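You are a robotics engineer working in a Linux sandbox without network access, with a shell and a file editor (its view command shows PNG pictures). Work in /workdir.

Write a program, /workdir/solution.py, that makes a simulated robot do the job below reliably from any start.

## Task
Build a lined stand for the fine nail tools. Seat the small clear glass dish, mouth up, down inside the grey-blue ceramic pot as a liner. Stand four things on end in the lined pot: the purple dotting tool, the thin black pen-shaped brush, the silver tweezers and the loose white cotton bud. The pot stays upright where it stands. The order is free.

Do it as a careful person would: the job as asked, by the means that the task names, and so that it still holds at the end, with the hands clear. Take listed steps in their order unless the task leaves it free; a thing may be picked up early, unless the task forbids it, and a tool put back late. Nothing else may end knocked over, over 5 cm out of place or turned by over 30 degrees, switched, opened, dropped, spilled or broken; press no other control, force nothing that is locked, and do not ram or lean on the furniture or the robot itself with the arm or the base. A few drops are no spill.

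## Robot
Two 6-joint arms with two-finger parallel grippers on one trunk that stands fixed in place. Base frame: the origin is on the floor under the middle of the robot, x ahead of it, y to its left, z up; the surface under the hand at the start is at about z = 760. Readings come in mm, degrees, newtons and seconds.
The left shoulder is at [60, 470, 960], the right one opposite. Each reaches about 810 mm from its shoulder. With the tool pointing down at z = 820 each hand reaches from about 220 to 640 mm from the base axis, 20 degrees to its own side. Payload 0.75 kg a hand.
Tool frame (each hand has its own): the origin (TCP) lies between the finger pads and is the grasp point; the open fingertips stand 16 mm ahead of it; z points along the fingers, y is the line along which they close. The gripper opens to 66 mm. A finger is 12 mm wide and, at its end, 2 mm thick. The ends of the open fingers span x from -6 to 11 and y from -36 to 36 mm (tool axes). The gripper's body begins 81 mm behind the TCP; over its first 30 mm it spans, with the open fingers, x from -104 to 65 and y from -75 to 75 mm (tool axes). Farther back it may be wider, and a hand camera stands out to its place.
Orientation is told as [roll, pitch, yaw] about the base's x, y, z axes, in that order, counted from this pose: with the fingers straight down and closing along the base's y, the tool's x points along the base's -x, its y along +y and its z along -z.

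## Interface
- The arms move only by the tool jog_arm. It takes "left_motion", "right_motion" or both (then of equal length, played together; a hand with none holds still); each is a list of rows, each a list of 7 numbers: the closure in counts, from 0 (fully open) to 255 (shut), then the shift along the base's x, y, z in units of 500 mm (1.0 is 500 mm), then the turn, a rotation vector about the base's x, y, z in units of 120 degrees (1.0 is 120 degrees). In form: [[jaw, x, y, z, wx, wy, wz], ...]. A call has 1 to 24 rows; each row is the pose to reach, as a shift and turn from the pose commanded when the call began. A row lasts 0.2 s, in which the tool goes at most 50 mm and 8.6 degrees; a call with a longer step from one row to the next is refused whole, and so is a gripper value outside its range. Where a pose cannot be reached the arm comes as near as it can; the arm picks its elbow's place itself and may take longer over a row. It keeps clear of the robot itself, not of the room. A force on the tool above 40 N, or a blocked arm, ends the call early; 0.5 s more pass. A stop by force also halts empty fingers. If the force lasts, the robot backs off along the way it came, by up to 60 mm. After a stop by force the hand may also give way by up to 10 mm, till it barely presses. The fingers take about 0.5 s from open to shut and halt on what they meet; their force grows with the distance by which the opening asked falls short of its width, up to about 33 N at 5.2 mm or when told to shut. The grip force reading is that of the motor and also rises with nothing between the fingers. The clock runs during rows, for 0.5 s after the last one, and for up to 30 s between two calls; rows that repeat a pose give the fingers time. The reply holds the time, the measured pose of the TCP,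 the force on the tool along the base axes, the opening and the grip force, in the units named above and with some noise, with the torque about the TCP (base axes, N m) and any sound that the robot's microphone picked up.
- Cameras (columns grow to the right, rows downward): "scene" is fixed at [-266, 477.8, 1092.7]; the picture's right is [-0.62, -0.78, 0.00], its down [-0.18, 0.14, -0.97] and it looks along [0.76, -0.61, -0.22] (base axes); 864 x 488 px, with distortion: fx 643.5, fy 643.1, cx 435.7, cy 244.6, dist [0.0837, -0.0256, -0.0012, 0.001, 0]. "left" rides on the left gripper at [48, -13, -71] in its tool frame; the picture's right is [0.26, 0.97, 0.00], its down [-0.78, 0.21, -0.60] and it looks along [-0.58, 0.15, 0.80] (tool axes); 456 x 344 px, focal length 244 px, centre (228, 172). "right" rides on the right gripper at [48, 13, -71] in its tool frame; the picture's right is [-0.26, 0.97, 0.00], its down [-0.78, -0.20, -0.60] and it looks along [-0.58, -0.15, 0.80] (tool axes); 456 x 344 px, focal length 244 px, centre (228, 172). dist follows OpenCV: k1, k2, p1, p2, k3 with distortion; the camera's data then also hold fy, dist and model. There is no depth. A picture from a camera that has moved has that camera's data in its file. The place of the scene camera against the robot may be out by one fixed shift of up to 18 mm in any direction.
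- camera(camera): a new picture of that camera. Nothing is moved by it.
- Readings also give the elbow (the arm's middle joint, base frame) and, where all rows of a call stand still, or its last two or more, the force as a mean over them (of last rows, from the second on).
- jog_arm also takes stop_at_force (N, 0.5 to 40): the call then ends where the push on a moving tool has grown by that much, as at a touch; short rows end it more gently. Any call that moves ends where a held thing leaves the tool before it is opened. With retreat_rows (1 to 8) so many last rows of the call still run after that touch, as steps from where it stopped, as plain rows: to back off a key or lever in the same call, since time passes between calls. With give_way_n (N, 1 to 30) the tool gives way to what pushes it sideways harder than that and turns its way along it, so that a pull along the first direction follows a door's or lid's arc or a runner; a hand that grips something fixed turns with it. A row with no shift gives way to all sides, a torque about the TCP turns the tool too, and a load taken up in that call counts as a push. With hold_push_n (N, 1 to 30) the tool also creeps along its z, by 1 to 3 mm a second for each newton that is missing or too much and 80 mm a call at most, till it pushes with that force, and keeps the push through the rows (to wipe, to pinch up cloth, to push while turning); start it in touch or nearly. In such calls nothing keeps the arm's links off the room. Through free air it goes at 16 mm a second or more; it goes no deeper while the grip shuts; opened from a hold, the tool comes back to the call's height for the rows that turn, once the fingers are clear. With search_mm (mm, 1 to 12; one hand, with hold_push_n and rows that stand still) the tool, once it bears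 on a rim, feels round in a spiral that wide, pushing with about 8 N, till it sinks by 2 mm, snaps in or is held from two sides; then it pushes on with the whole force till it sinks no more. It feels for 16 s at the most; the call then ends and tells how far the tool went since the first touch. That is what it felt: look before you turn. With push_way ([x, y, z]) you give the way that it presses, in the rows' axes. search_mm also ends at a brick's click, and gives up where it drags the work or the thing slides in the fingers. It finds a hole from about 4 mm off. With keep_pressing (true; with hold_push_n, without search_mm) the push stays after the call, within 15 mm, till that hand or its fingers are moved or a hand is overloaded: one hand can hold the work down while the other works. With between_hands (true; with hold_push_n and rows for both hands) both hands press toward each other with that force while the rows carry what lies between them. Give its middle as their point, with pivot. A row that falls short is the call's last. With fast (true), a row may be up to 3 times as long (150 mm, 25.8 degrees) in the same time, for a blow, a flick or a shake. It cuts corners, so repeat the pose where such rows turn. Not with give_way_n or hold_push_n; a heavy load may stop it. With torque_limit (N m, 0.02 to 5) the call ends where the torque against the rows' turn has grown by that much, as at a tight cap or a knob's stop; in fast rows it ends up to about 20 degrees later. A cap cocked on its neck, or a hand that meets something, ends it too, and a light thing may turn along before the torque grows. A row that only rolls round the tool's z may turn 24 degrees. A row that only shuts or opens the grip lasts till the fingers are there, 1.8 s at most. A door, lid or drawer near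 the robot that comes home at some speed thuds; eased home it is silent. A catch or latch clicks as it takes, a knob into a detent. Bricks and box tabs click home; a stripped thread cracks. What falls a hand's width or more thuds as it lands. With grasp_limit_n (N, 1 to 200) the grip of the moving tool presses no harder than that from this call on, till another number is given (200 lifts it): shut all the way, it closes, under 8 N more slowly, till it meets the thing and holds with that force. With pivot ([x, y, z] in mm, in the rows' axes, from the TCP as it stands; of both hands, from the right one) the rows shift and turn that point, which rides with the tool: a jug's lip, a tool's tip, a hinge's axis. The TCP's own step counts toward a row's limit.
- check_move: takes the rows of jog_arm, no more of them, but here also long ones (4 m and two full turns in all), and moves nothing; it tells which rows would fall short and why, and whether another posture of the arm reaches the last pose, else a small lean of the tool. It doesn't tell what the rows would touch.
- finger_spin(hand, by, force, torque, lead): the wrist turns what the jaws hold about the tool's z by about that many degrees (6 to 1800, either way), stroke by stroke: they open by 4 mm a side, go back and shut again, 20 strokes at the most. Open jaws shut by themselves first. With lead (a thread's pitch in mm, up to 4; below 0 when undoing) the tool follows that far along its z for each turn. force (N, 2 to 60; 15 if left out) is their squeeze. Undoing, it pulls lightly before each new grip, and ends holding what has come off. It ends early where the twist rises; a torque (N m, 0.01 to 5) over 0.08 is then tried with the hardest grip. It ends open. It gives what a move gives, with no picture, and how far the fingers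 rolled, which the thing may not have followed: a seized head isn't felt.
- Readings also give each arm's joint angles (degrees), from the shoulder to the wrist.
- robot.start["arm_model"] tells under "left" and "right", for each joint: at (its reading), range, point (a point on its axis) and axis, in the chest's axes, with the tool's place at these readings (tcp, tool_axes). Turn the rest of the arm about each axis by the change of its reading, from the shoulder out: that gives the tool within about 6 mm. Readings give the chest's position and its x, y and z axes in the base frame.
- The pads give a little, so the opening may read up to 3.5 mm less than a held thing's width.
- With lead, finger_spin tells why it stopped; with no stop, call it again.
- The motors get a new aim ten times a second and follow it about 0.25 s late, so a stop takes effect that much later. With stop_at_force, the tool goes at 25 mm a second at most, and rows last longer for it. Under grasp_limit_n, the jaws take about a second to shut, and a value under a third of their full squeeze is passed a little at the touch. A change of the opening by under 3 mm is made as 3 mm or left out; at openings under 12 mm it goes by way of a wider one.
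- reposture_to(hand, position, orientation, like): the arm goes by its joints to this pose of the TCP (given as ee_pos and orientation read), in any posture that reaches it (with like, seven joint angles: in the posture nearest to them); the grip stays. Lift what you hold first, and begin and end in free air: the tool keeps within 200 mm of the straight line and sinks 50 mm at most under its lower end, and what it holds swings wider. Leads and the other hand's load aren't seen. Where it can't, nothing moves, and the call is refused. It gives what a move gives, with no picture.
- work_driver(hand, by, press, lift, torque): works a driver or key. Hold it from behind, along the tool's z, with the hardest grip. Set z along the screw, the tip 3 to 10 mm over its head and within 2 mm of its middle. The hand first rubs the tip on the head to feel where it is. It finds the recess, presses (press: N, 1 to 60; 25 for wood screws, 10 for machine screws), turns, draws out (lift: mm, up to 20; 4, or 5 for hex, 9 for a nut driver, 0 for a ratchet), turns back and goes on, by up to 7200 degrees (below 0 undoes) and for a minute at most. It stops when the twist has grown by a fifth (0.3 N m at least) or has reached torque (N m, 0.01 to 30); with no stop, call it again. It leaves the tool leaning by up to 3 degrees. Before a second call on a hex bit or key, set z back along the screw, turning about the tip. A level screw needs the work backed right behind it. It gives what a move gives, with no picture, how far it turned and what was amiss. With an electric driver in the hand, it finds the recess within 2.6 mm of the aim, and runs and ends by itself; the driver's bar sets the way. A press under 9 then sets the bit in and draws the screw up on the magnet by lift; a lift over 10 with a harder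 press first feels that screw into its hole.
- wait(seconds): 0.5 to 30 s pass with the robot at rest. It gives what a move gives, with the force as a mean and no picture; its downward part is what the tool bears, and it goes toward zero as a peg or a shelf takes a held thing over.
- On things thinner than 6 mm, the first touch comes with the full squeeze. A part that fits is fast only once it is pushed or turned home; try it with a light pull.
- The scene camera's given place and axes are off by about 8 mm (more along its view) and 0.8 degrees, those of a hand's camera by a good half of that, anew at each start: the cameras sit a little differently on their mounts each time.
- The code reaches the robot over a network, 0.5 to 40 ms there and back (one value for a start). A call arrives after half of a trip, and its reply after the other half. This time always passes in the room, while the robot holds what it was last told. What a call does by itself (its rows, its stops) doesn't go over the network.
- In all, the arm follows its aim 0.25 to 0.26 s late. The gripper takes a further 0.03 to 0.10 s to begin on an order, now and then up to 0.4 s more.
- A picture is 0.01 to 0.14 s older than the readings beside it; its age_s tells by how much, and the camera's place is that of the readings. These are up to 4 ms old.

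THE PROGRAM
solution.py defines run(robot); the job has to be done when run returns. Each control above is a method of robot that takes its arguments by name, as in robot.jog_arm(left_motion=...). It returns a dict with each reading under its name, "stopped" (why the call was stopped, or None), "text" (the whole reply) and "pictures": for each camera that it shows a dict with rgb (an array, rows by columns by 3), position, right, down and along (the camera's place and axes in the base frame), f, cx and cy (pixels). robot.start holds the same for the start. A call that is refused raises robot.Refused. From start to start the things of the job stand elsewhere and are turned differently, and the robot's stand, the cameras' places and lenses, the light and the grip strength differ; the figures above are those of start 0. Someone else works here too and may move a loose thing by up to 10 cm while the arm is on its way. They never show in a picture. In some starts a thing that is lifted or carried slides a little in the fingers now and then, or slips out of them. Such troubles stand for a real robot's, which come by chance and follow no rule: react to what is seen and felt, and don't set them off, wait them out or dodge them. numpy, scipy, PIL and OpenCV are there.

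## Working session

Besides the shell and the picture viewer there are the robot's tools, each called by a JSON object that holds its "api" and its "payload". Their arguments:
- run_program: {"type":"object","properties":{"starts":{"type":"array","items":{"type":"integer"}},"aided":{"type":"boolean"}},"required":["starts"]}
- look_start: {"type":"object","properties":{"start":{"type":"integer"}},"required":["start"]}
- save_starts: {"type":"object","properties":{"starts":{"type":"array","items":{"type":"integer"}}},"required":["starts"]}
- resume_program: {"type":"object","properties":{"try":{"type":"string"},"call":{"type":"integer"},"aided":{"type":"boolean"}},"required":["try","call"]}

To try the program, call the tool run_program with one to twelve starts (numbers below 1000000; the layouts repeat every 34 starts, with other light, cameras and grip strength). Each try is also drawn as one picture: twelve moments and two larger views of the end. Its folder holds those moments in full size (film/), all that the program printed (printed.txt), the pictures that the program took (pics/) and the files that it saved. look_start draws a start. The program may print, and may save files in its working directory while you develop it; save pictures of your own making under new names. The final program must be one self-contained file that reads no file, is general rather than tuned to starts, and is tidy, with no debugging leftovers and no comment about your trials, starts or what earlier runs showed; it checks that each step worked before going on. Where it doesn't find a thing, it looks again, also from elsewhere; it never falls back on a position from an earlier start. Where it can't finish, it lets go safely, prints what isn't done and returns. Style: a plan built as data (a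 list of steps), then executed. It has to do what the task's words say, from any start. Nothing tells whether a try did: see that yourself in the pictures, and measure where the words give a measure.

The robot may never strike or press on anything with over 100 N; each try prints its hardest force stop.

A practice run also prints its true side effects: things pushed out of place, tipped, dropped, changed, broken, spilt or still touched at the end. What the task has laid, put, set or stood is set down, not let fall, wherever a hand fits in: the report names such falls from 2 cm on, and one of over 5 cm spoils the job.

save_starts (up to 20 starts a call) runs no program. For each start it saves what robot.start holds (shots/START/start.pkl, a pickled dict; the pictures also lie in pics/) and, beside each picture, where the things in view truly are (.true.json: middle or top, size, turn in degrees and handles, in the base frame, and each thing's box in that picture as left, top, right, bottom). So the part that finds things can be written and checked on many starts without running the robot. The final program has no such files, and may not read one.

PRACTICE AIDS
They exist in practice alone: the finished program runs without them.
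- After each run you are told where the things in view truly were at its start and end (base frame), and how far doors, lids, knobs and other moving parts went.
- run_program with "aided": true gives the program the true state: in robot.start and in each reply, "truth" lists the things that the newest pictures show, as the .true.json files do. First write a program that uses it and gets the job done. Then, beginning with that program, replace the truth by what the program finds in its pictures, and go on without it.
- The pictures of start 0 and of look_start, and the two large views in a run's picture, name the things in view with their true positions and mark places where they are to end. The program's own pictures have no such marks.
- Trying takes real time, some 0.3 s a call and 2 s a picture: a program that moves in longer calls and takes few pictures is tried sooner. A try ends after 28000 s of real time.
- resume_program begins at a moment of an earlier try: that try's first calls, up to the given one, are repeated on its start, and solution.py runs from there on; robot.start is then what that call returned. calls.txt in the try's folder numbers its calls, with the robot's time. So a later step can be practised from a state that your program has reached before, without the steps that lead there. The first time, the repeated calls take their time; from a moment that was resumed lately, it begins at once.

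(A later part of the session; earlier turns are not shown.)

View /tmp/a.png

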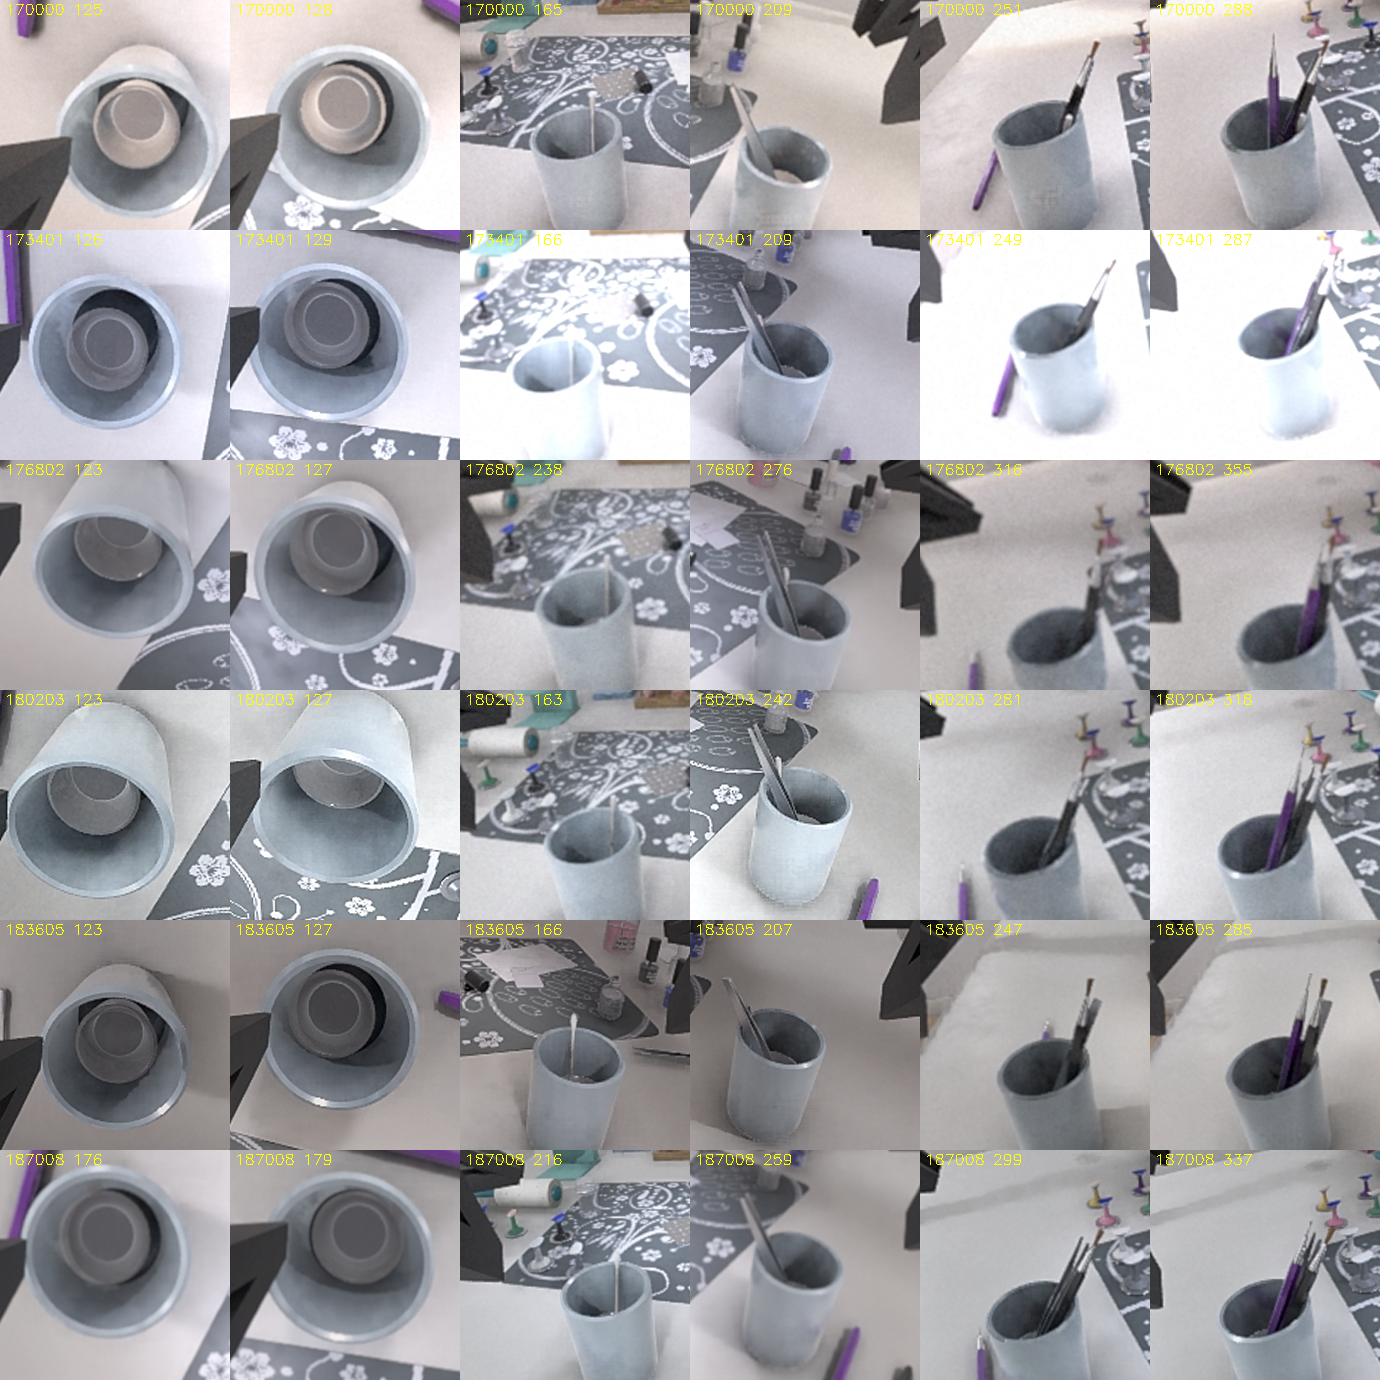

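View /tmp/b.png

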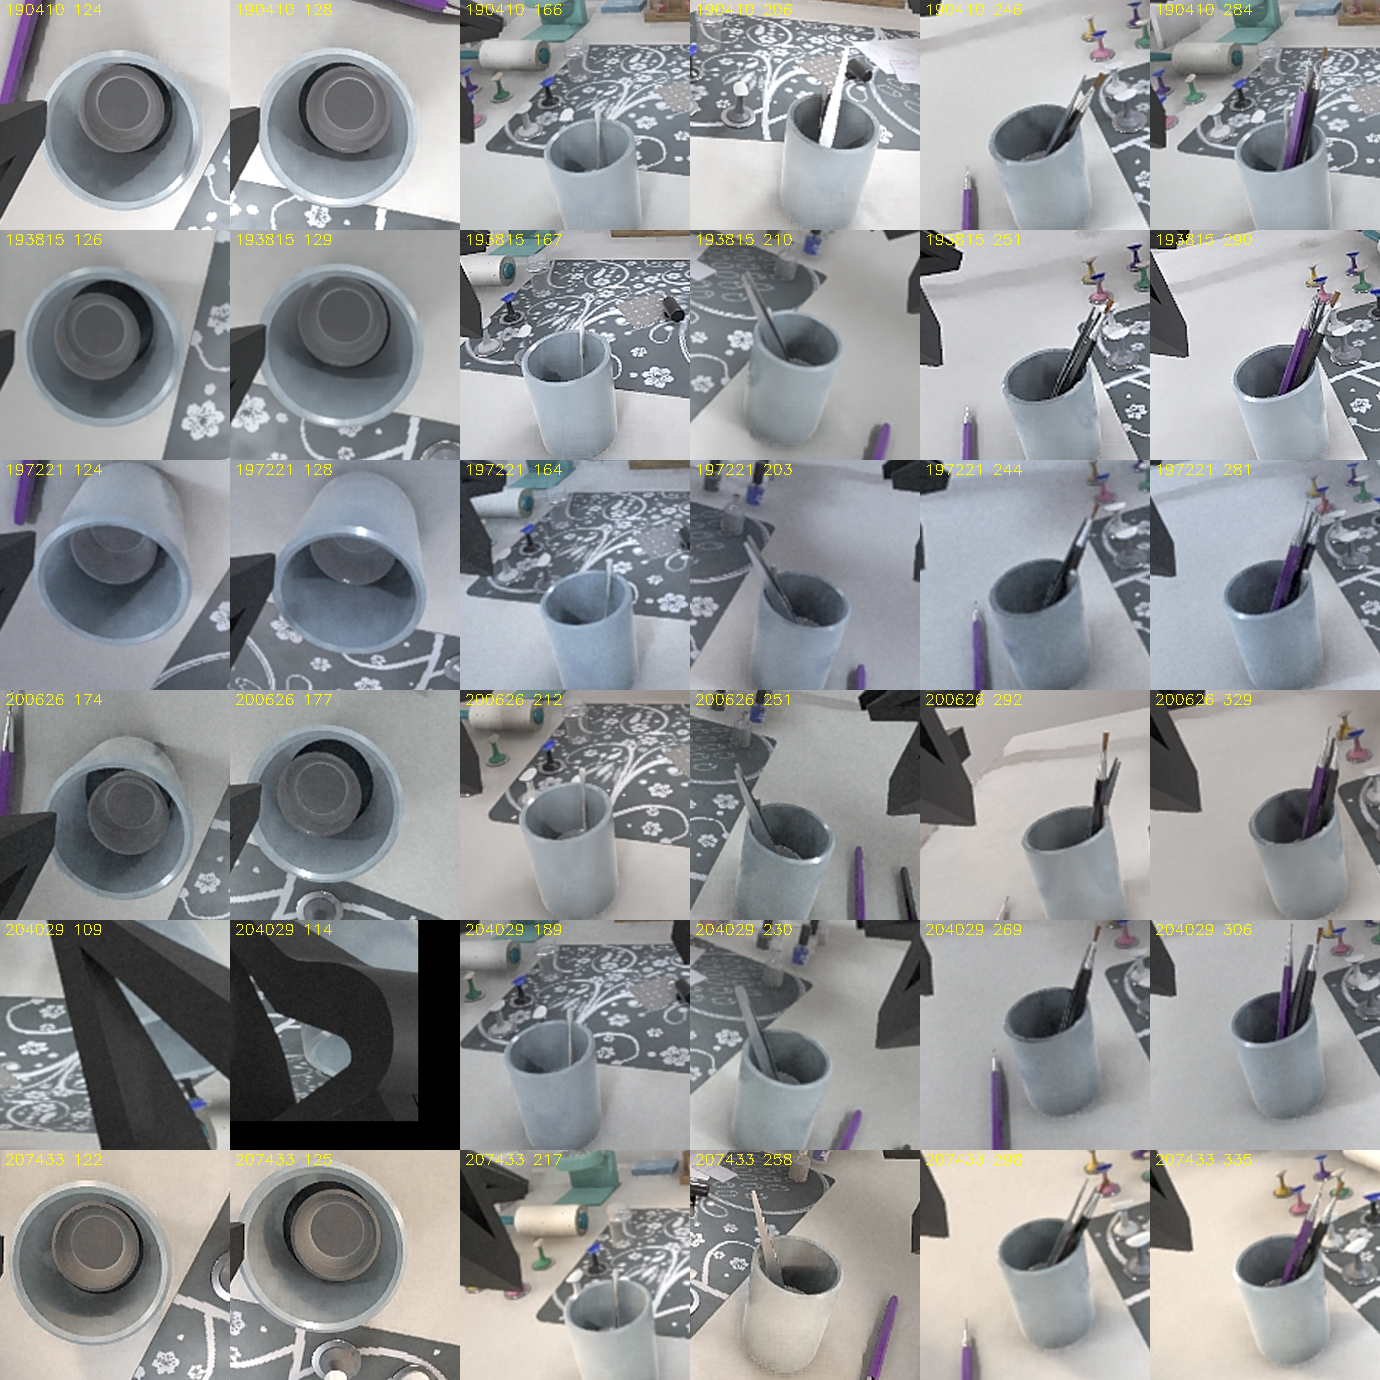

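```bash
cd /workdir; for r in runs/031_* runs/033_*; do echo "== $r: $(wc -l < $r/calls.txt) calls, $(ls $r/pics/*.png | wc -l) pics"; cat $r/printed.txt; done; ls runs/033_start204029 runs/033_start204029/pics | grep -v json | tr '\n' ' '; cat /tmp/m.py
```

```text
== runs/031_start102018: 246 calls, 51 pics
Done: the lined pot holds all four things.
== runs/031_start105404: 287 calls, 63 pics
The cotton bud is hard to see in the pot, but it is nowhere on the table.
Done: the lined pot holds all four things.
== runs/031_start108819: 285 calls, 63 pics
The pair of tweezers is hard to see in the pot, but it is nowhere on the table.
Done: the lined pot holds all four things.
== runs/031_start112232: 302 calls, 65 pics
Done: the lined pot holds all four things.
== runs/031_start115613: 308 calls, 65 pics
The cotton bud is hard to see in the pot, but it is nowhere on the table.
Done: the lined pot holds all four things.
== runs/031_start119020: 245 calls, 51 pics
Done: the lined pot holds all four things.
== runs/031_start122427: 315 calls, 66 pics
Done: the lined pot holds all four things.
== runs/031_start125812: 275 calls, 53 pics
Done: the lined pot holds all four things.
== runs/031_start129231: 299 calls, 65 pics
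Done: the lined pot holds all four things.
== runs/031_start132623: 247 calls, 51 pics
Done: the lined pot holds all four things.
== runs/031_start136006: 296 calls, 64 pics
Done: the lined pot holds all four things.
== runs/031_start61218: 246 calls, 51 pics
Done: the lined pot holds all four things.
== runs/033_start170000: 254 calls, 53 pics
Done: the lined pot holds all four things.
== runs/033_start173401: 252 calls, 51 pics
Done: the lined pot holds all four things.
== runs/033_start176802: 318 calls, 67 pics
Trouble: the left arm was stopped: stopped in row 1 (left hand): the force on the tool passed its limit at 40 N (the readings are from after the stop); the commanded pose is now the measured one
Done: the lined pot holds all four things.
== runs/033_start180203: 283 calls, 63 pics
The cotton bud is hard to see in the pot, but it is nowhere on the table.
Done: the lined pot holds all four things.
== runs/033_start183605: 252 calls, 51 pics
Done: the lined pot holds all four things.
== runs/033_start187008: 303 calls, 64 pics
Done: the lined pot holds all four things.
== runs/033_start190410: 251 calls, 51 pics
Done: the lined pot holds all four things.
== runs/033_start193815: 257 calls, 53 pics
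Done: the lined pot holds all four things.
== runs/033_start197221: 249 calls, 51 pics
Done: the lined pot holds all four things.
== runs/033_start200626: 294 calls, 64 pics
Done: the lined pot holds all four things.
== runs/033_start204029: 273 calls, 53 pics
Done: the lined pot holds all four things.
== runs/033_start207433: 301 calls, 65 pics
Done: the lined pot holds all four things.
runs/033_start204029: calls.txt film film.png pics printed.txt solution.py  runs/033_start204029/pics: 000_left.png 000_right.png 000_scene.png 005_left.png 008_left.png 012_left.png 015_left.png 019_left.png 022_left.png 028_left.png 033_left.png 038_left.png 043_right.png 047_right.png 050_right.png 054_right.png 058_right.png 061_right.png 067_right.png 072_right.png 077_right.png 081_right.png 085_right.png 109_left.png 114_left.png 127_right.png 129_left.png 149_left.png 152_left.png 156_left.png 160_left.png 175_right.png 177_right.png 179_right.png 189_right.png 197_right.png 201_right.png 216_left.png 218_left.png 220_left.png 230_left.png 238_left.png 242_left.png 255_right.png 257_right.png 260_right.png 269_right.png 276_left.png 280_left.png 293_right.png 295_right.png 297_right.png 306_right.png import sys,glob,cv2,numpy as np
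sys.path.insert(0,'dev')
from load import montage
run=sys.argv[1]
fs=sorted(glob.glob(f'runs/{run}/pics/*.png'))
fs=[fs[int(k)] for k in sys.argv[2].split(',')]
ims=[]
for f in fs:
    im=cv2.imread(f)[...,::-1].copy(); cv2.putText(im,f.split('/')[-1],(4,14),0,0.5,(255,255,0),1); ims.append(im)
montage(ims,4,sys.argv[3],0.85)
```

```bash
cd /workdir; grep -n -i "stop\|force" runs/033_start176802/calls.txt | head -20; sed -n 120,245p runs/033_start176802/calls.txt | cut -c1-160
```

```text
120 222.2 s camera
121 224.8 s jog_arm
122 225.5 s jog_arm
123 225.5 s camera
124 227.9 s jog_arm
125 228.6 s jog_arm
126 228.7 s camera
127 232.4 s jog_arm
128 233.2 s jog_arm
129 233.2 s camera
130 236.8 s jog_arm
131 237.5 s jog_arm
132 237.5 s camera
133 242.1 s jog_arm
134 244.8 s jog_arm
135 248.0 s jog_arm
136 248.7 s jog_arm
137 248.8 s camera
138 251.7 s jog_arm
139 252.4 s jog_arm
140 252.5 s camera
141 255.0 s jog_arm
142 255.8 s jog_arm
143 255.8 s camera
144 258.2 s jog_arm
145 258.9 s jog_arm
146 258.9 s camera
147 262.7 s jog_arm
148 263.4 s jog_arm
149 263.5 s camera
150 267.0 s jog_arm
151 267.8 s jog_arm
152 267.8 s camera
153 282.0 s jog_arm
154 283.2 s jog_arm
155 287.8 s jog_arm
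156 289.3 s jog_arm
157 290.0 s jog_arm
158 290.1 s camera
159 291.9 s jog_arm
160 295.0 s jog_arm
161 295.8 s jog_arm
162 295.8 s camera
163 297.4 s jog_arm
164 298.5 s jog_arm
165 299.6 s jog_arm
166 300.4 s jog_arm
167 301.2 s jog_arm
168 303.0 s jog_arm
169 307.6 s jog_arm
170 309.7 s jog_arm
171 314.5 s jog_arm
172 316.0 s jog_arm
173 318.4 s jog_arm
174 319.2 s jog_arm
175 319.2 s camera
176 321.0 s jog_arm
177 323.9 s jog_arm
178 324.7 s jog_arm
179 324.7 s camera
180 326.1 s jog_arm
181 327.2 s jog_arm
182 328.6 s jog_arm
183 329.3 s jog_arm
184 330.1 s jog_arm
185 331.2 s jog_arm
186 332.8 s jog_arm
187 337.3 s jog_arm
188 341.9 s jog_arm
189 344.6 s jog_arm
190 349.1 s jog_arm
191 349.8 s jog_arm
192 349.9 s camera
193 350.9 s jog_arm
194 350.9 s camera
195 352.2 s jog_arm
196 352.3 s camera
197 353.3 s jog_arm
198 354.9 s jog_arm
199 356.8 s jog_arm
200 358.6 s jog_arm
201 359.7 s jog_arm
202 361.1 s jog_arm
203 363.2 s jog_arm
204 364.8 s jog_arm
205 364.8 s camera
206 369.4 s jog_arm
207 374.3 s jog_arm
208 377.4 s jog_arm
209 382.0 s jog_arm
210 382.8 s jog_arm
211 382.8 s camera
212 384.6 s jog_arm
213 387.1 s jog_arm
214 387.9 s jog_arm
215 387.9 s camera
216 389.2 s jog_arm
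217 390.6 s jog_arm
218 391.7 s jog_arm
219 392.5 s jog_arm
220 393.8 s jog_arm
221 395.2 s jog_arm
222 399.7 s jog_arm
223 401.5 s jog_arm
224 405.7 s jog_arm
225 407.9 s jog_arm
226 408.6 s jog_arm
227 408.6 s camera
228 409.7 s jog_arm
229 409.7 s camera
230 411.0 s jog_arm
231 411.1 s camera
232 412.1 s jog_arm
233 413.5 s jog_arm
234 415.8 s jog_arm
235 417.6 s jog_arm
236 418.7 s jog_arm
237 420.0 s jog_arm
238 422.2 s jog_arm
239 423.9 s jog_arm
240 424.0 s camera
241 428.3 s jog_arm
242 433.2 s jog_arm
243 435.1 s jog_arm
244 439.7 s jog_arm
245 440.9 s jog_arm
```

```bash
cd /workdir; ls runs/033_start176802/pics | grep -v json | cat -n | awk '{printf "%d:%s ", $1-1,$2}'; echo; python3 /tmp/m.py 033_start204029 24,25,26,27,28,29,30,31 /tmp/m.png; python3 /tmp/m.py 033_start176802 32,33,34,35,36,37,38,39,40,41,42,43,44,45,46,47 /tmp/m2.png
```

```text
0:000_left.png 1:000_right.png 2:000_scene.png 3:005_left.png 4:008_left.png 5:012_left.png 6:015_left.png 7:019_left.png 8:023_left.png 9:028_left.png 10:033_left.png 11:038_left.png 12:043_right.png 13:047_right.png 14:050_right.png 15:054_right.png 16:058_right.png 17:061_right.png 18:067_right.png 19:072_right.png 20:077_right.png 21:083_left.png 22:088_left.png 23:100_right.png 24:102_left.png 25:123_left.png 26:127_left.png 27:131_left.png 28:136_left.png 29:142_left.png 30:145_left.png 31:148_left.png 32:151_left.png 33:155_left.png 34:158_left.png 35:164_right.png 36:167_right.png 37:170_right.png 38:174_right.png 39:177_right.png 40:180_right.png 41:187_left.png 42:191_left.png 43:206_left.png 44:210_left.png 45:225_right.png 46:227_right.png 47:229_right.png 48:238_right.png 49:245_right.png 50:249_right.png 51:262_left.png 52:264_left.png 53:267_left.png 54:276_left.png 55:284_left.png 56:288_left.png 57:302_right.png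 58:304_right.png 59:306_right.png 60:316_right.png 61:323_left.png 62:327_left.png 63:341_right.png 64:343_right.png 65:345_right.png 66:355_right.png 
```

View /tmp/m.png

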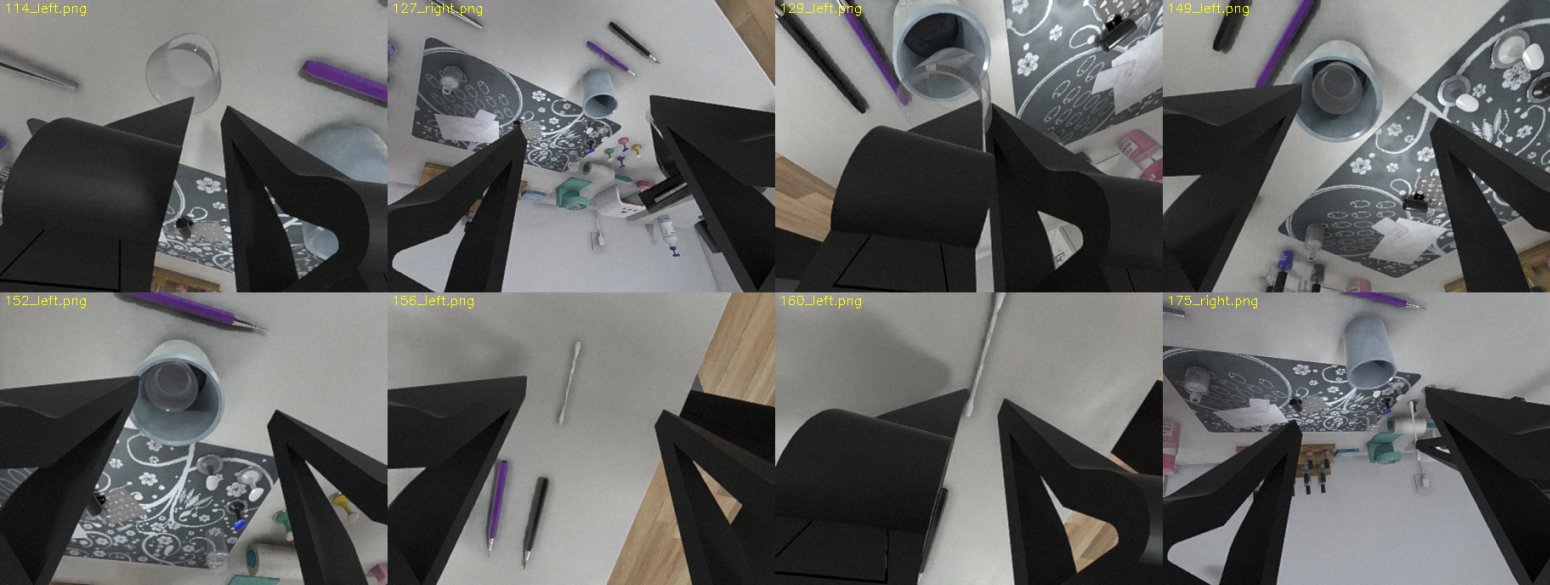

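View /tmp/m2.png

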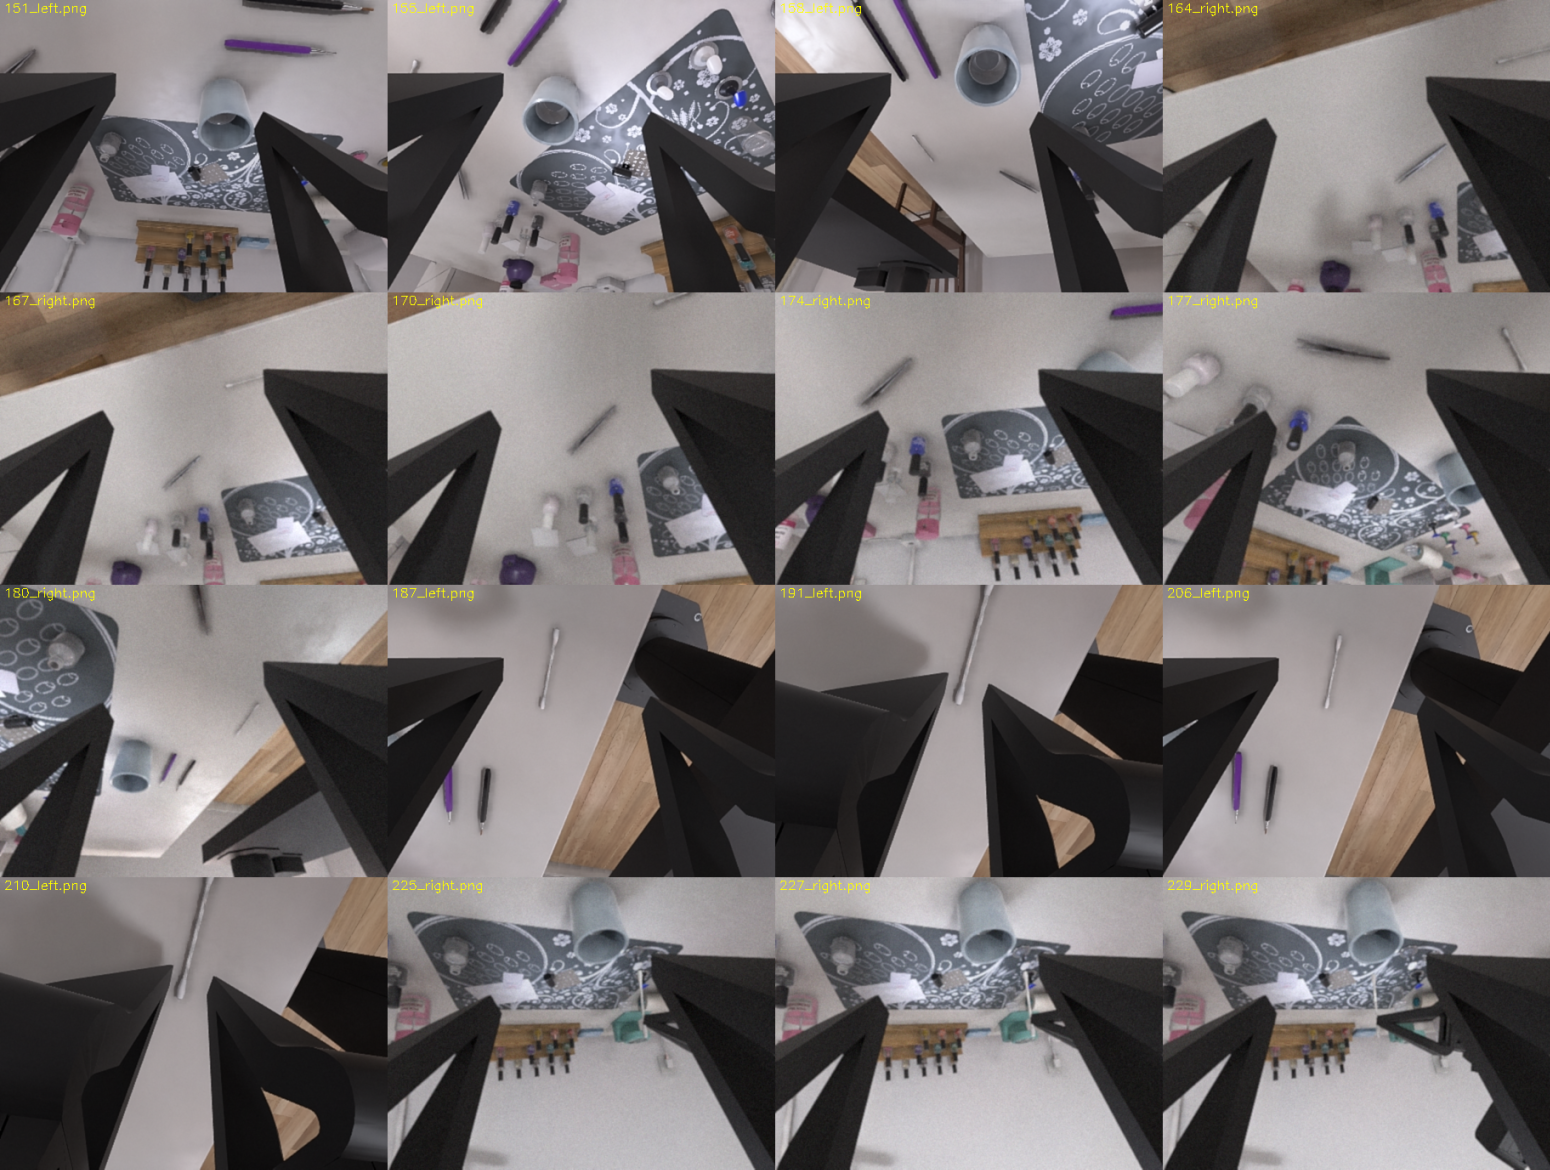

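```bash
cd /workdir; grep -n "print(" solution.py; grep -n "^def \|^class \|    def " solution.py | tail -70; sed -n '/^PLAN/,$p' solution.py | head -120
```

```text
1479:        print(f"The {thing.name} is hard to see in the pot, but it is nowhere on the table.")
1650:            print(f"Trouble: {trouble}")
1673:    print("Not done: " + "; ".join(left) if left else "Done: the lined pot holds all four things.")
836:    def __init__(self):
849:    def pot(self):
853:    def standing(self):
857:    def pot_top(self):
861:    def height(self):
865:    def hidden(self):
871:    def read(self, views):
897:    def map_clutter(self, marks):
910:    def refine(self, thing, view, believed):
926:    def crowding(self, points, skip=None):
928:        def gap(sideways, top):
945:    def crowding_of_pot(self, points):
955:class Grasp:
964:    def pose(self, spot):
968:    def in_hand(self, points):
972:def strain(arm, poses):
979:def dish_grasps(arm):
987:def rod_grasps(rod, arm):
1000:def dish_release(grasp, tilt, swing):
1012:def plan_lining(grasp, table, near=None):
1028:def plan_righting(arm, pot, foot, axis):
1043:class Held:
1049:    def by(cls, grasp):
1054:    def pose(self, foot, yaw):
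1061:def standing_poses(rod, held, table, yaw):
1072:def plan_standing(arm, rod, held, table, yaws=range(-105, 106, 15)):
1085:def plan_grasp(thing, spot, arms, table):
1119:def plan_put_down(grasp, arms, table):
1143:def watching_pose(arm, target, yaw, slope, distance):
1150:def plan_watching(arm, target, yaw, slope, nearest, table, other=None):
1176:def seen_in_pot(view, points, pot):
1183:def dish_scores(views, feet, frames, pot=None):
1203:def measure_pinch(grasp, view, pose):
1214:def measure_liner(pot, views):
1236:def change_map(view, other):
1248:def line_evidence(view, change, lines, width, hidden):
1253:    def mean(offsets):
1260:def measure_held(rod, held, views, poses):
1277:def standing_score(rod, pot, view, earlier, hidden):
1301:class Job:
1302:    def __init__(self, robot):
1310:    def other(self, arm):
1313:    def travel(self, arm, tip, axes):
1316:    def park(self, arm):
1321:    def look_at(self, arm, target, yaw, slope, nearest, other=None):
1326:    def tour(self, poses):
1339:    def survey(self):
1355:    def search(self):
1358:    def approach(self, thing):
1385:    def has_slipped(self):
1389:    def check_grip(self):
1393:    def let_go(self, opening):
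1398:    def pick(self, thing):
1418:    def put_down(self):
1430:    def fetch(self, thing):
1438:    def recover(self):
1456:    def watch_pot(self, poses, level, yaw, slope):
1473:    def make_sure_gone(self, thing):
1481:    def line(self):
1498:    def lower_dish(self):
1523:    def leave_dish(self, tip, axes):
1540:    def release_for_dish(self, near=None):
1546:    def look_into_pot(self):
1559:    def right_dish(self, foot, axis):
1572:    def stand(self, rod):
1577:    def lower_rod(self, rod):
1623:    def bearing_for(self, rod, held, *yaws):
1642:def run(robot):
1645:    def attempt(action, *things):
1653:    def recover():
PLAN = [
    ("look over the table", Job.survey, (), True),
    ("seat the glass dish in the pot", Job.line, (), True),
    ("stand the cotton bud in the pot", Job.stand, (BUD,), False),
    ("stand the tweezers in the pot", Job.stand, (TWEEZERS,), False),
    ("stand the brush in the pot", Job.stand, (BRUSH,), False),
    ("stand the dotting tool in the pot", Job.stand, (DOTTER,), False),
]
ATTEMPTS = 5


def run(robot):
    job = Job(robot)

    def attempt(action, *things):
        try:
            action(job, *things)
            return True
        except (Trouble, robot.Refused, ValueError) as trouble:
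            print(f"Trouble: {trouble}")
            return False

    def recover():
        return any(attempt(Job.recover) for _ in range(3))

    steps, left = [(step, True) for step in PLAN], []
    while steps:
        step, may_wait = steps.pop(0)
        aim, action, things, needed = step
        done = attempt(action, *things)
        for _ in range(ATTEMPTS - 1):
            done = done or (recover() and attempt(action, *things))
        if done:
            continue
        if not recover() or needed:
            left += [aim] + [later[0] for later, _ in steps]
            break
        if may_wait and steps:
            steps.append((step, False))
        else:
            left.append(aim)
    recover()
    print("Not done: " + "; ".join(left) if left else "Done: the lined pot holds all four things.")
```

```bash
cd /workdir; for r in runs/031_* runs/033_*; do echo "$(basename $r): $(ls $r/pics | grep png | tail -n +22 | sed 's/_left.png/L/;s/_right.png/R/;s/_scene.png/S/' | tr '\n' ' ')"; done
```

```text
031_start102018: 081R 085R 096L 098R 120L 123L 131R 136R 150L 152L 154L 164L 171R 175R 188L 190L 192L 202L 210L 214L 228R 230R 232R 242R 249L 253L 266R 268R 270R 280R 
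031_start105404: 080R 084R 096L 099R 121R 124R 129R 133R 147L 149L 151L 161L 168L 172L 175L 178L 181L 185L 191R 195R 198R 201R 204R 208R 213R 217R 229L 231L 233L 243L 251L 255L 269R 271R 273R 283R 290L 295L 308R 310R 312R 321R 
031_start108819: 080R 084R 095L 097R 119R 123R 128R 132R 147L 149L 151L 161L 169R 174R 187L 189L 191L 201L 208L 211L 214L 217L 221L 224L 230R 234R 237R 240R 243R 246R 253L 257L 269R 271R 273R 283R 290L 294L 306R 308R 310R 319R 
031_start112232: 080R 084R 089L 093L 096L 099L 103L 106L 113R 117R 120R 123R 127R 130R 137L 145L 158R 160L 182L 185L 190L 194L 207R 209R 211R 221R 229R 233R 246L 248L 250L 260L 267L 272L 286R 288R 290R 299R 306L 310L 323R 325R 327R 336R 
031_start115613: 080R 086R 107L 112L 124R 127L 148L 151L 155L 159L 174R 176R 178R 188R 195L 198L 201L 204L 207L 211L 216R 219R 223R 226R 229R 232R 237R 241R 254L 256L 258L 268L 275L 280L 294R 296R 298R 307R 314L 318L 330R 332R 334R 343R 
031_start119020: 080R 084R 095L 097R 119R 123R 128R 132R 147L 149L 151L 161L 168R 173R 186L 188L 190L 200L 208L 212L 226R 228R 230R 239R 246L 251L 263R 266R 268R 277R 
031_start122427: 080R 084R 108L 112L 115L 118L 122L 125L 128L 135R 138R 142R 145R 148R 152R 159L 164L 175R 177L 197L 200L 203L 208L 222R 224R 226R 236R 244R 248R 261L 263L 265L 274L 282L 286L 300R 302R 304R 314R 320L 325L 338R 340R 342R 351R 
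031_start125812: 082R 086R 109L 114L 131R 133L 153L 156L 160L 164L 177R 179R 182R 191R 199L 204L 217R 219R 221R 231R 239L 243L 257R 259R 261R 271R 278L 283L 296R 298R 300R 309R 
031_start129231: 081R 085R 091L 095L 098L 101L 105L 108L 115R 119R 122R 125R 129R 132R 139L 144L 155R 157L 179L 182L 185L 190L 204R 206R 208R 218R 227R 232R 245L 247L 249L 258L 266L 270L 284R 286R 289R 298R 305L 309L 322R 324R 326R 335R 
031_start132623: 083L 088L 100R 102L 123L 127L 131L 135L 149R 151R 153R 163R 171R 175R 188L 190L 192L 202L 210L 214L 229R 231R 233R 242R 249L 253L 266R 268R 271R 280R 
031_start136006: 082L 086L 089L 093L 096L 099L 103L 109R 112R 115R 119R 122R 126R 133L 139L 151R 153L 174L 178L 182L 186L 200R 202R 204R 214R 222R 226R 239L 241L 243L 253L 261L 265L 279R 281R 283R 292R 299L 303L 317R 319R 321R 330R 
031_start61218: 081R 085R 096L 098R 120L 123L 131R 136R 150L 152L 154L 164L 171R 175R 187L 189L 192L 201L 209L 214L 228R 230R 232R 242R 249L 253L 266R 268R 270R 280R 
033_start170000: 084L 088L 102R 104L 125L 128L 132L 136L 151R 153R 155R 165R 173R 177R 191L 193L 195L 198L 200L 209L 217L 222L 237R 239R 241R 251R 258L 263L 274R 277R 279R 288R 
033_start173401: 083L 088L 100R 102L 126L 129L 134L 138L 152R 154R 156R 166R 176R 180R 195L 197L 199L 209L 217L 221L 235R 237R 239R 249R 257L 261L 273R 275R 277R 287R 
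033_start176802: 083L 088L 100R 102L 123L 127L 131L 136L 142L 145L 148L 151L 155L 158L 164R 167R 170R 174R 177R 180R 187L 191L 206L 210L 225R 227R 229R 238R 245R 249R 262L 264L 267L 276L 284L 288L 302R 304R 306R 316R 323L 327L 341R 343R 345R 355R 
033_start180203: 083L 088L 100R 102L 123L 127L 130L 135L 149R 151R 153R 163R 170L 173L 176L 179L 183L 186L 192R 195R 198R 201R 204R 208R 211R 216R 228L 230L 232L 242L 250L 254L 267R 269R 271R 281R 287L 291L 304R 306R 308R 318R 
033_start183605: 082L 087L 099R 101L 123L 127L 134R 138R 152L 154L 156L 166L 175R 179R 193L 196L 198L 207L 216L 221L 234R 236R 238R 247R 254L 258L 271R 273R 275R 285R 
033_start187008: 082L 086L 089L 093L 096L 099L 103L 109R 112R 115R 119R 122R 126R 133L 139L 151R 153L 176L 179L 184L 188L 202R 204R 206R 216R 226R 231R 246L 248L 250L 259L 268L 272L 285R 287R 289R 299R 305L 310L 324R 326R 328R 337R 
033_start190410: 086L 091L 101R 103L 124L 128L 132L 137L 152R 154R 156R 166R 174R 178R 192L 194L 196L 206L 214L 218L 232R 234R 236R 246R 253L 257L 270R 272R 274R 284R 
033_start193815: 083L 088L 100R 102L 126L 129L 134L 138L 153R 155R 157R 167R 174R 179R 192L 194L 196L 198L 200L 210L 219L 224L 238R 240R 242R 251R 258L 262L 276R 278R 280R 290R 
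033_start197221: 083L 088L 100R 102L 124L 128L 131L 136L 150R 152R 154R 164R 171R 175R 189L 191L 193L 203L 212L 216L 230R 232R 234R 244R 251L 255L 268R 270R 272R 281R 
033_start200626: 082L 086L 089L 093L 096L 099L 103L 109R 112R 115R 119R 122R 126R 133L 138L 150R 153L 174L 177L 180L 185L 198R 200R 202R 212R 219R 223R 237L 239L 241L 251L 260L 264L 278R 280R 282R 292R 299L 303L 315R 317R 319R 329R 
033_start204029: 081R 085R 109L 114L 127R 129L 149L 152L 156L 160L 175R 177R 179R 189R 197R 201R 216L 218L 220L 230L 238L 242L 255R 257R 260R 269R 276L 280L 293R 295R 297R 306R 
033_start207433: 082L 087L 098R 100L 122L 125L 130L 134L 140L 143L 146L 150L 153L 156L 162R 165R 168R 172R 175R 178R 185L 189L 203R 205R 207R 217R 226R 230R 244L 246L 248L 258L 267L 271L 285R 287R 289R 298R 305L 309L 322R 324R 326R 335R 
```

```bash
cd /workdir; cmp solution.py runs/033_start207433/solution.py && cmp solution.py runs/031_start102018/solution.py && echo "same file as tried"; grep -n -i "open(\|imread\|imwrite\|pickle\|truth\|np.load\|np.save\|debug\|TODO\|time.sleep" solution.py; grep -n "^import\|^from" solution.py; grep -n "#" solution.py | cut -c1-170 | head -70; sed -n 1,14p solution.py
```

```text
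same file as tried
7:import collections
8:import contextlib
9:import functools
10:import itertools
11:from dataclasses import dataclass
13:import cv2
14:import numpy as np
15:from scipy import ndimage
16:from scipy.optimize import minimize
17:from scipy.spatial.distance import cdist
18:from scipy.spatial.transform import Rotation
20:# ------------------------------------------------------------------------------------------
21:# Dimensions (mm and degrees).  The "hand frame" has the tool's axes and its origin in the
22:# middle of the fingertips' ends.
23:# ------------------------------------------------------------------------------------------
29:DOWN = np.diag([-1.0, 1.0, -1.0])  # tool axes at orientation [0, 0, 0]
31:# Sections of a finger: distance behind the tip, from x, to x, inner y, outer y.
34:# Boxes round the rest of the hand: x, y and z ranges.
115:# ------------------------------------------------------------------------------------------
116:# An arm's kinematics
117:# ------------------------------------------------------------------------------------------
139:        self.mount = None            # the camera's place and axes in the tool frame
216:# ------------------------------------------------------------------------------------------
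217:# Pictures
218:# ------------------------------------------------------------------------------------------
272:# ------------------------------------------------------------------------------------------
273:# Moving an arm
274:# ------------------------------------------------------------------------------------------
277:    PLAY = np.array([0.1, 1.55, 0.7, 0.1, 0.0, 0.0])  # lost motion of a joint that turns back
278:    STIFFNESS = 13.0                                  # newtons at the hand per degree at the shoulder
283:        self.reply = reply               # the latest readings, shared by both arms
286:        self.load = np.zeros((0, 3))     # points of what is held, in the hand frame
454:# ------------------------------------------------------------------------------------------
455:# Calibration: where the cameras and the fingertips truly are
456:# ------------------------------------------------------------------------------------------
549:# ------------------------------------------------------------------------------------------
550:# The things of the job, and how they are found on the table
551:# ------------------------------------------------------------------------------------------
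562:    grip: tuple        # least and greatest opening of fingers that hold it properly
577:    point: float       # length of its fine end; a rod without one may stand either way up
578:    holds: tuple       # where to grip it, best first
579:    grip: tuple        # least and greatest opening of fingers that hold it properly
580:    seat: tuple        # where in the liner to put its foot
582:    tint: tuple        # the mix of colours in which it stands out
583:    detail: float      # the size of what counts in its picture
584:    faintest: float    # the contrast below which a picture counts as blank
618:RODS = (DOTTER, BRUSH, TWEEZERS, BUD)  # the most distinct first
799:# ------------------------------------------------------------------------------------------
800:# What is known of the table, and which poses suit it
801:# ------------------------------------------------------------------------------------------
805:CLUTTER_HEIGHT = TABLE + 72.0      # of the tallest things beside the work strip
806:WALL_SLOPE = 8.0                   # of the dish
807:DISH_FOOT = 17.0                   # radius
809:LEAN = 10.0                        # of a rod when it is let go, away from the robot
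811:HARDEST = 55.0                     # the highest cost of a pose at the pot that is still taken
838:        self.wanted = [DISH, *RODS]     # what is not yet known to be in the pot
839:        self.inside = []                # what was let go in it
840:        self.tries = collections.Counter()   # how often a hand has gone down to each thing
841:        self.moves = collections.Counter()   # how often each thing was put down again
844:        self.front = None                    # the x of the table's edge
845:        self.ignored = None                  # a map of where no rod is looked for
846:        self.to_clutter = None               # a map of the distance to other things
1173:# ------------------------------------------------------------------------------------------
1174:# How the dish sits, in the fingers and in the pot
1175:# ------------------------------------------------------------------------------------------
1233:# ------------------------------------------------------------------------------------------
1234:# Watching one hand's work with the other hand's camera
1235:# ------------------------------------------------------------------------------------------
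1290:# ------------------------------------------------------------------------------------------
1291:# The steps of the job
1292:# ------------------------------------------------------------------------------------------
1293:# Poses of the left hand from which to take pictures, mirrored for the right one:
1294:# x, y, z, yaw, pitch, roll.
1298:EMPTY = 0.35        # shut fingers that read less may hold nothing
1306:        self.grasp = None       # by which a thing is being held
1320:    # Looking
1384:    # Taking and putting down
1455:    # Working at the pot
1630:# What each step is to achieve, how, and whether the later steps depend on it.
"""Builds a lined stand: seats the glass dish in the pot, then stands four nail tools in it.

The hand cameras first tour the table.  Their pictures calibrate both arms and show where the
things lie.  Each thing is then looked at from close by, picked up, measured in the fingers and
lowered into the pot while the other hand's camera watches.  The steps are listed in PLAN.
"""
import collections
import contextlib
import functools
import itertools
from dataclasses import dataclass

import cv2
import numpy as np
```

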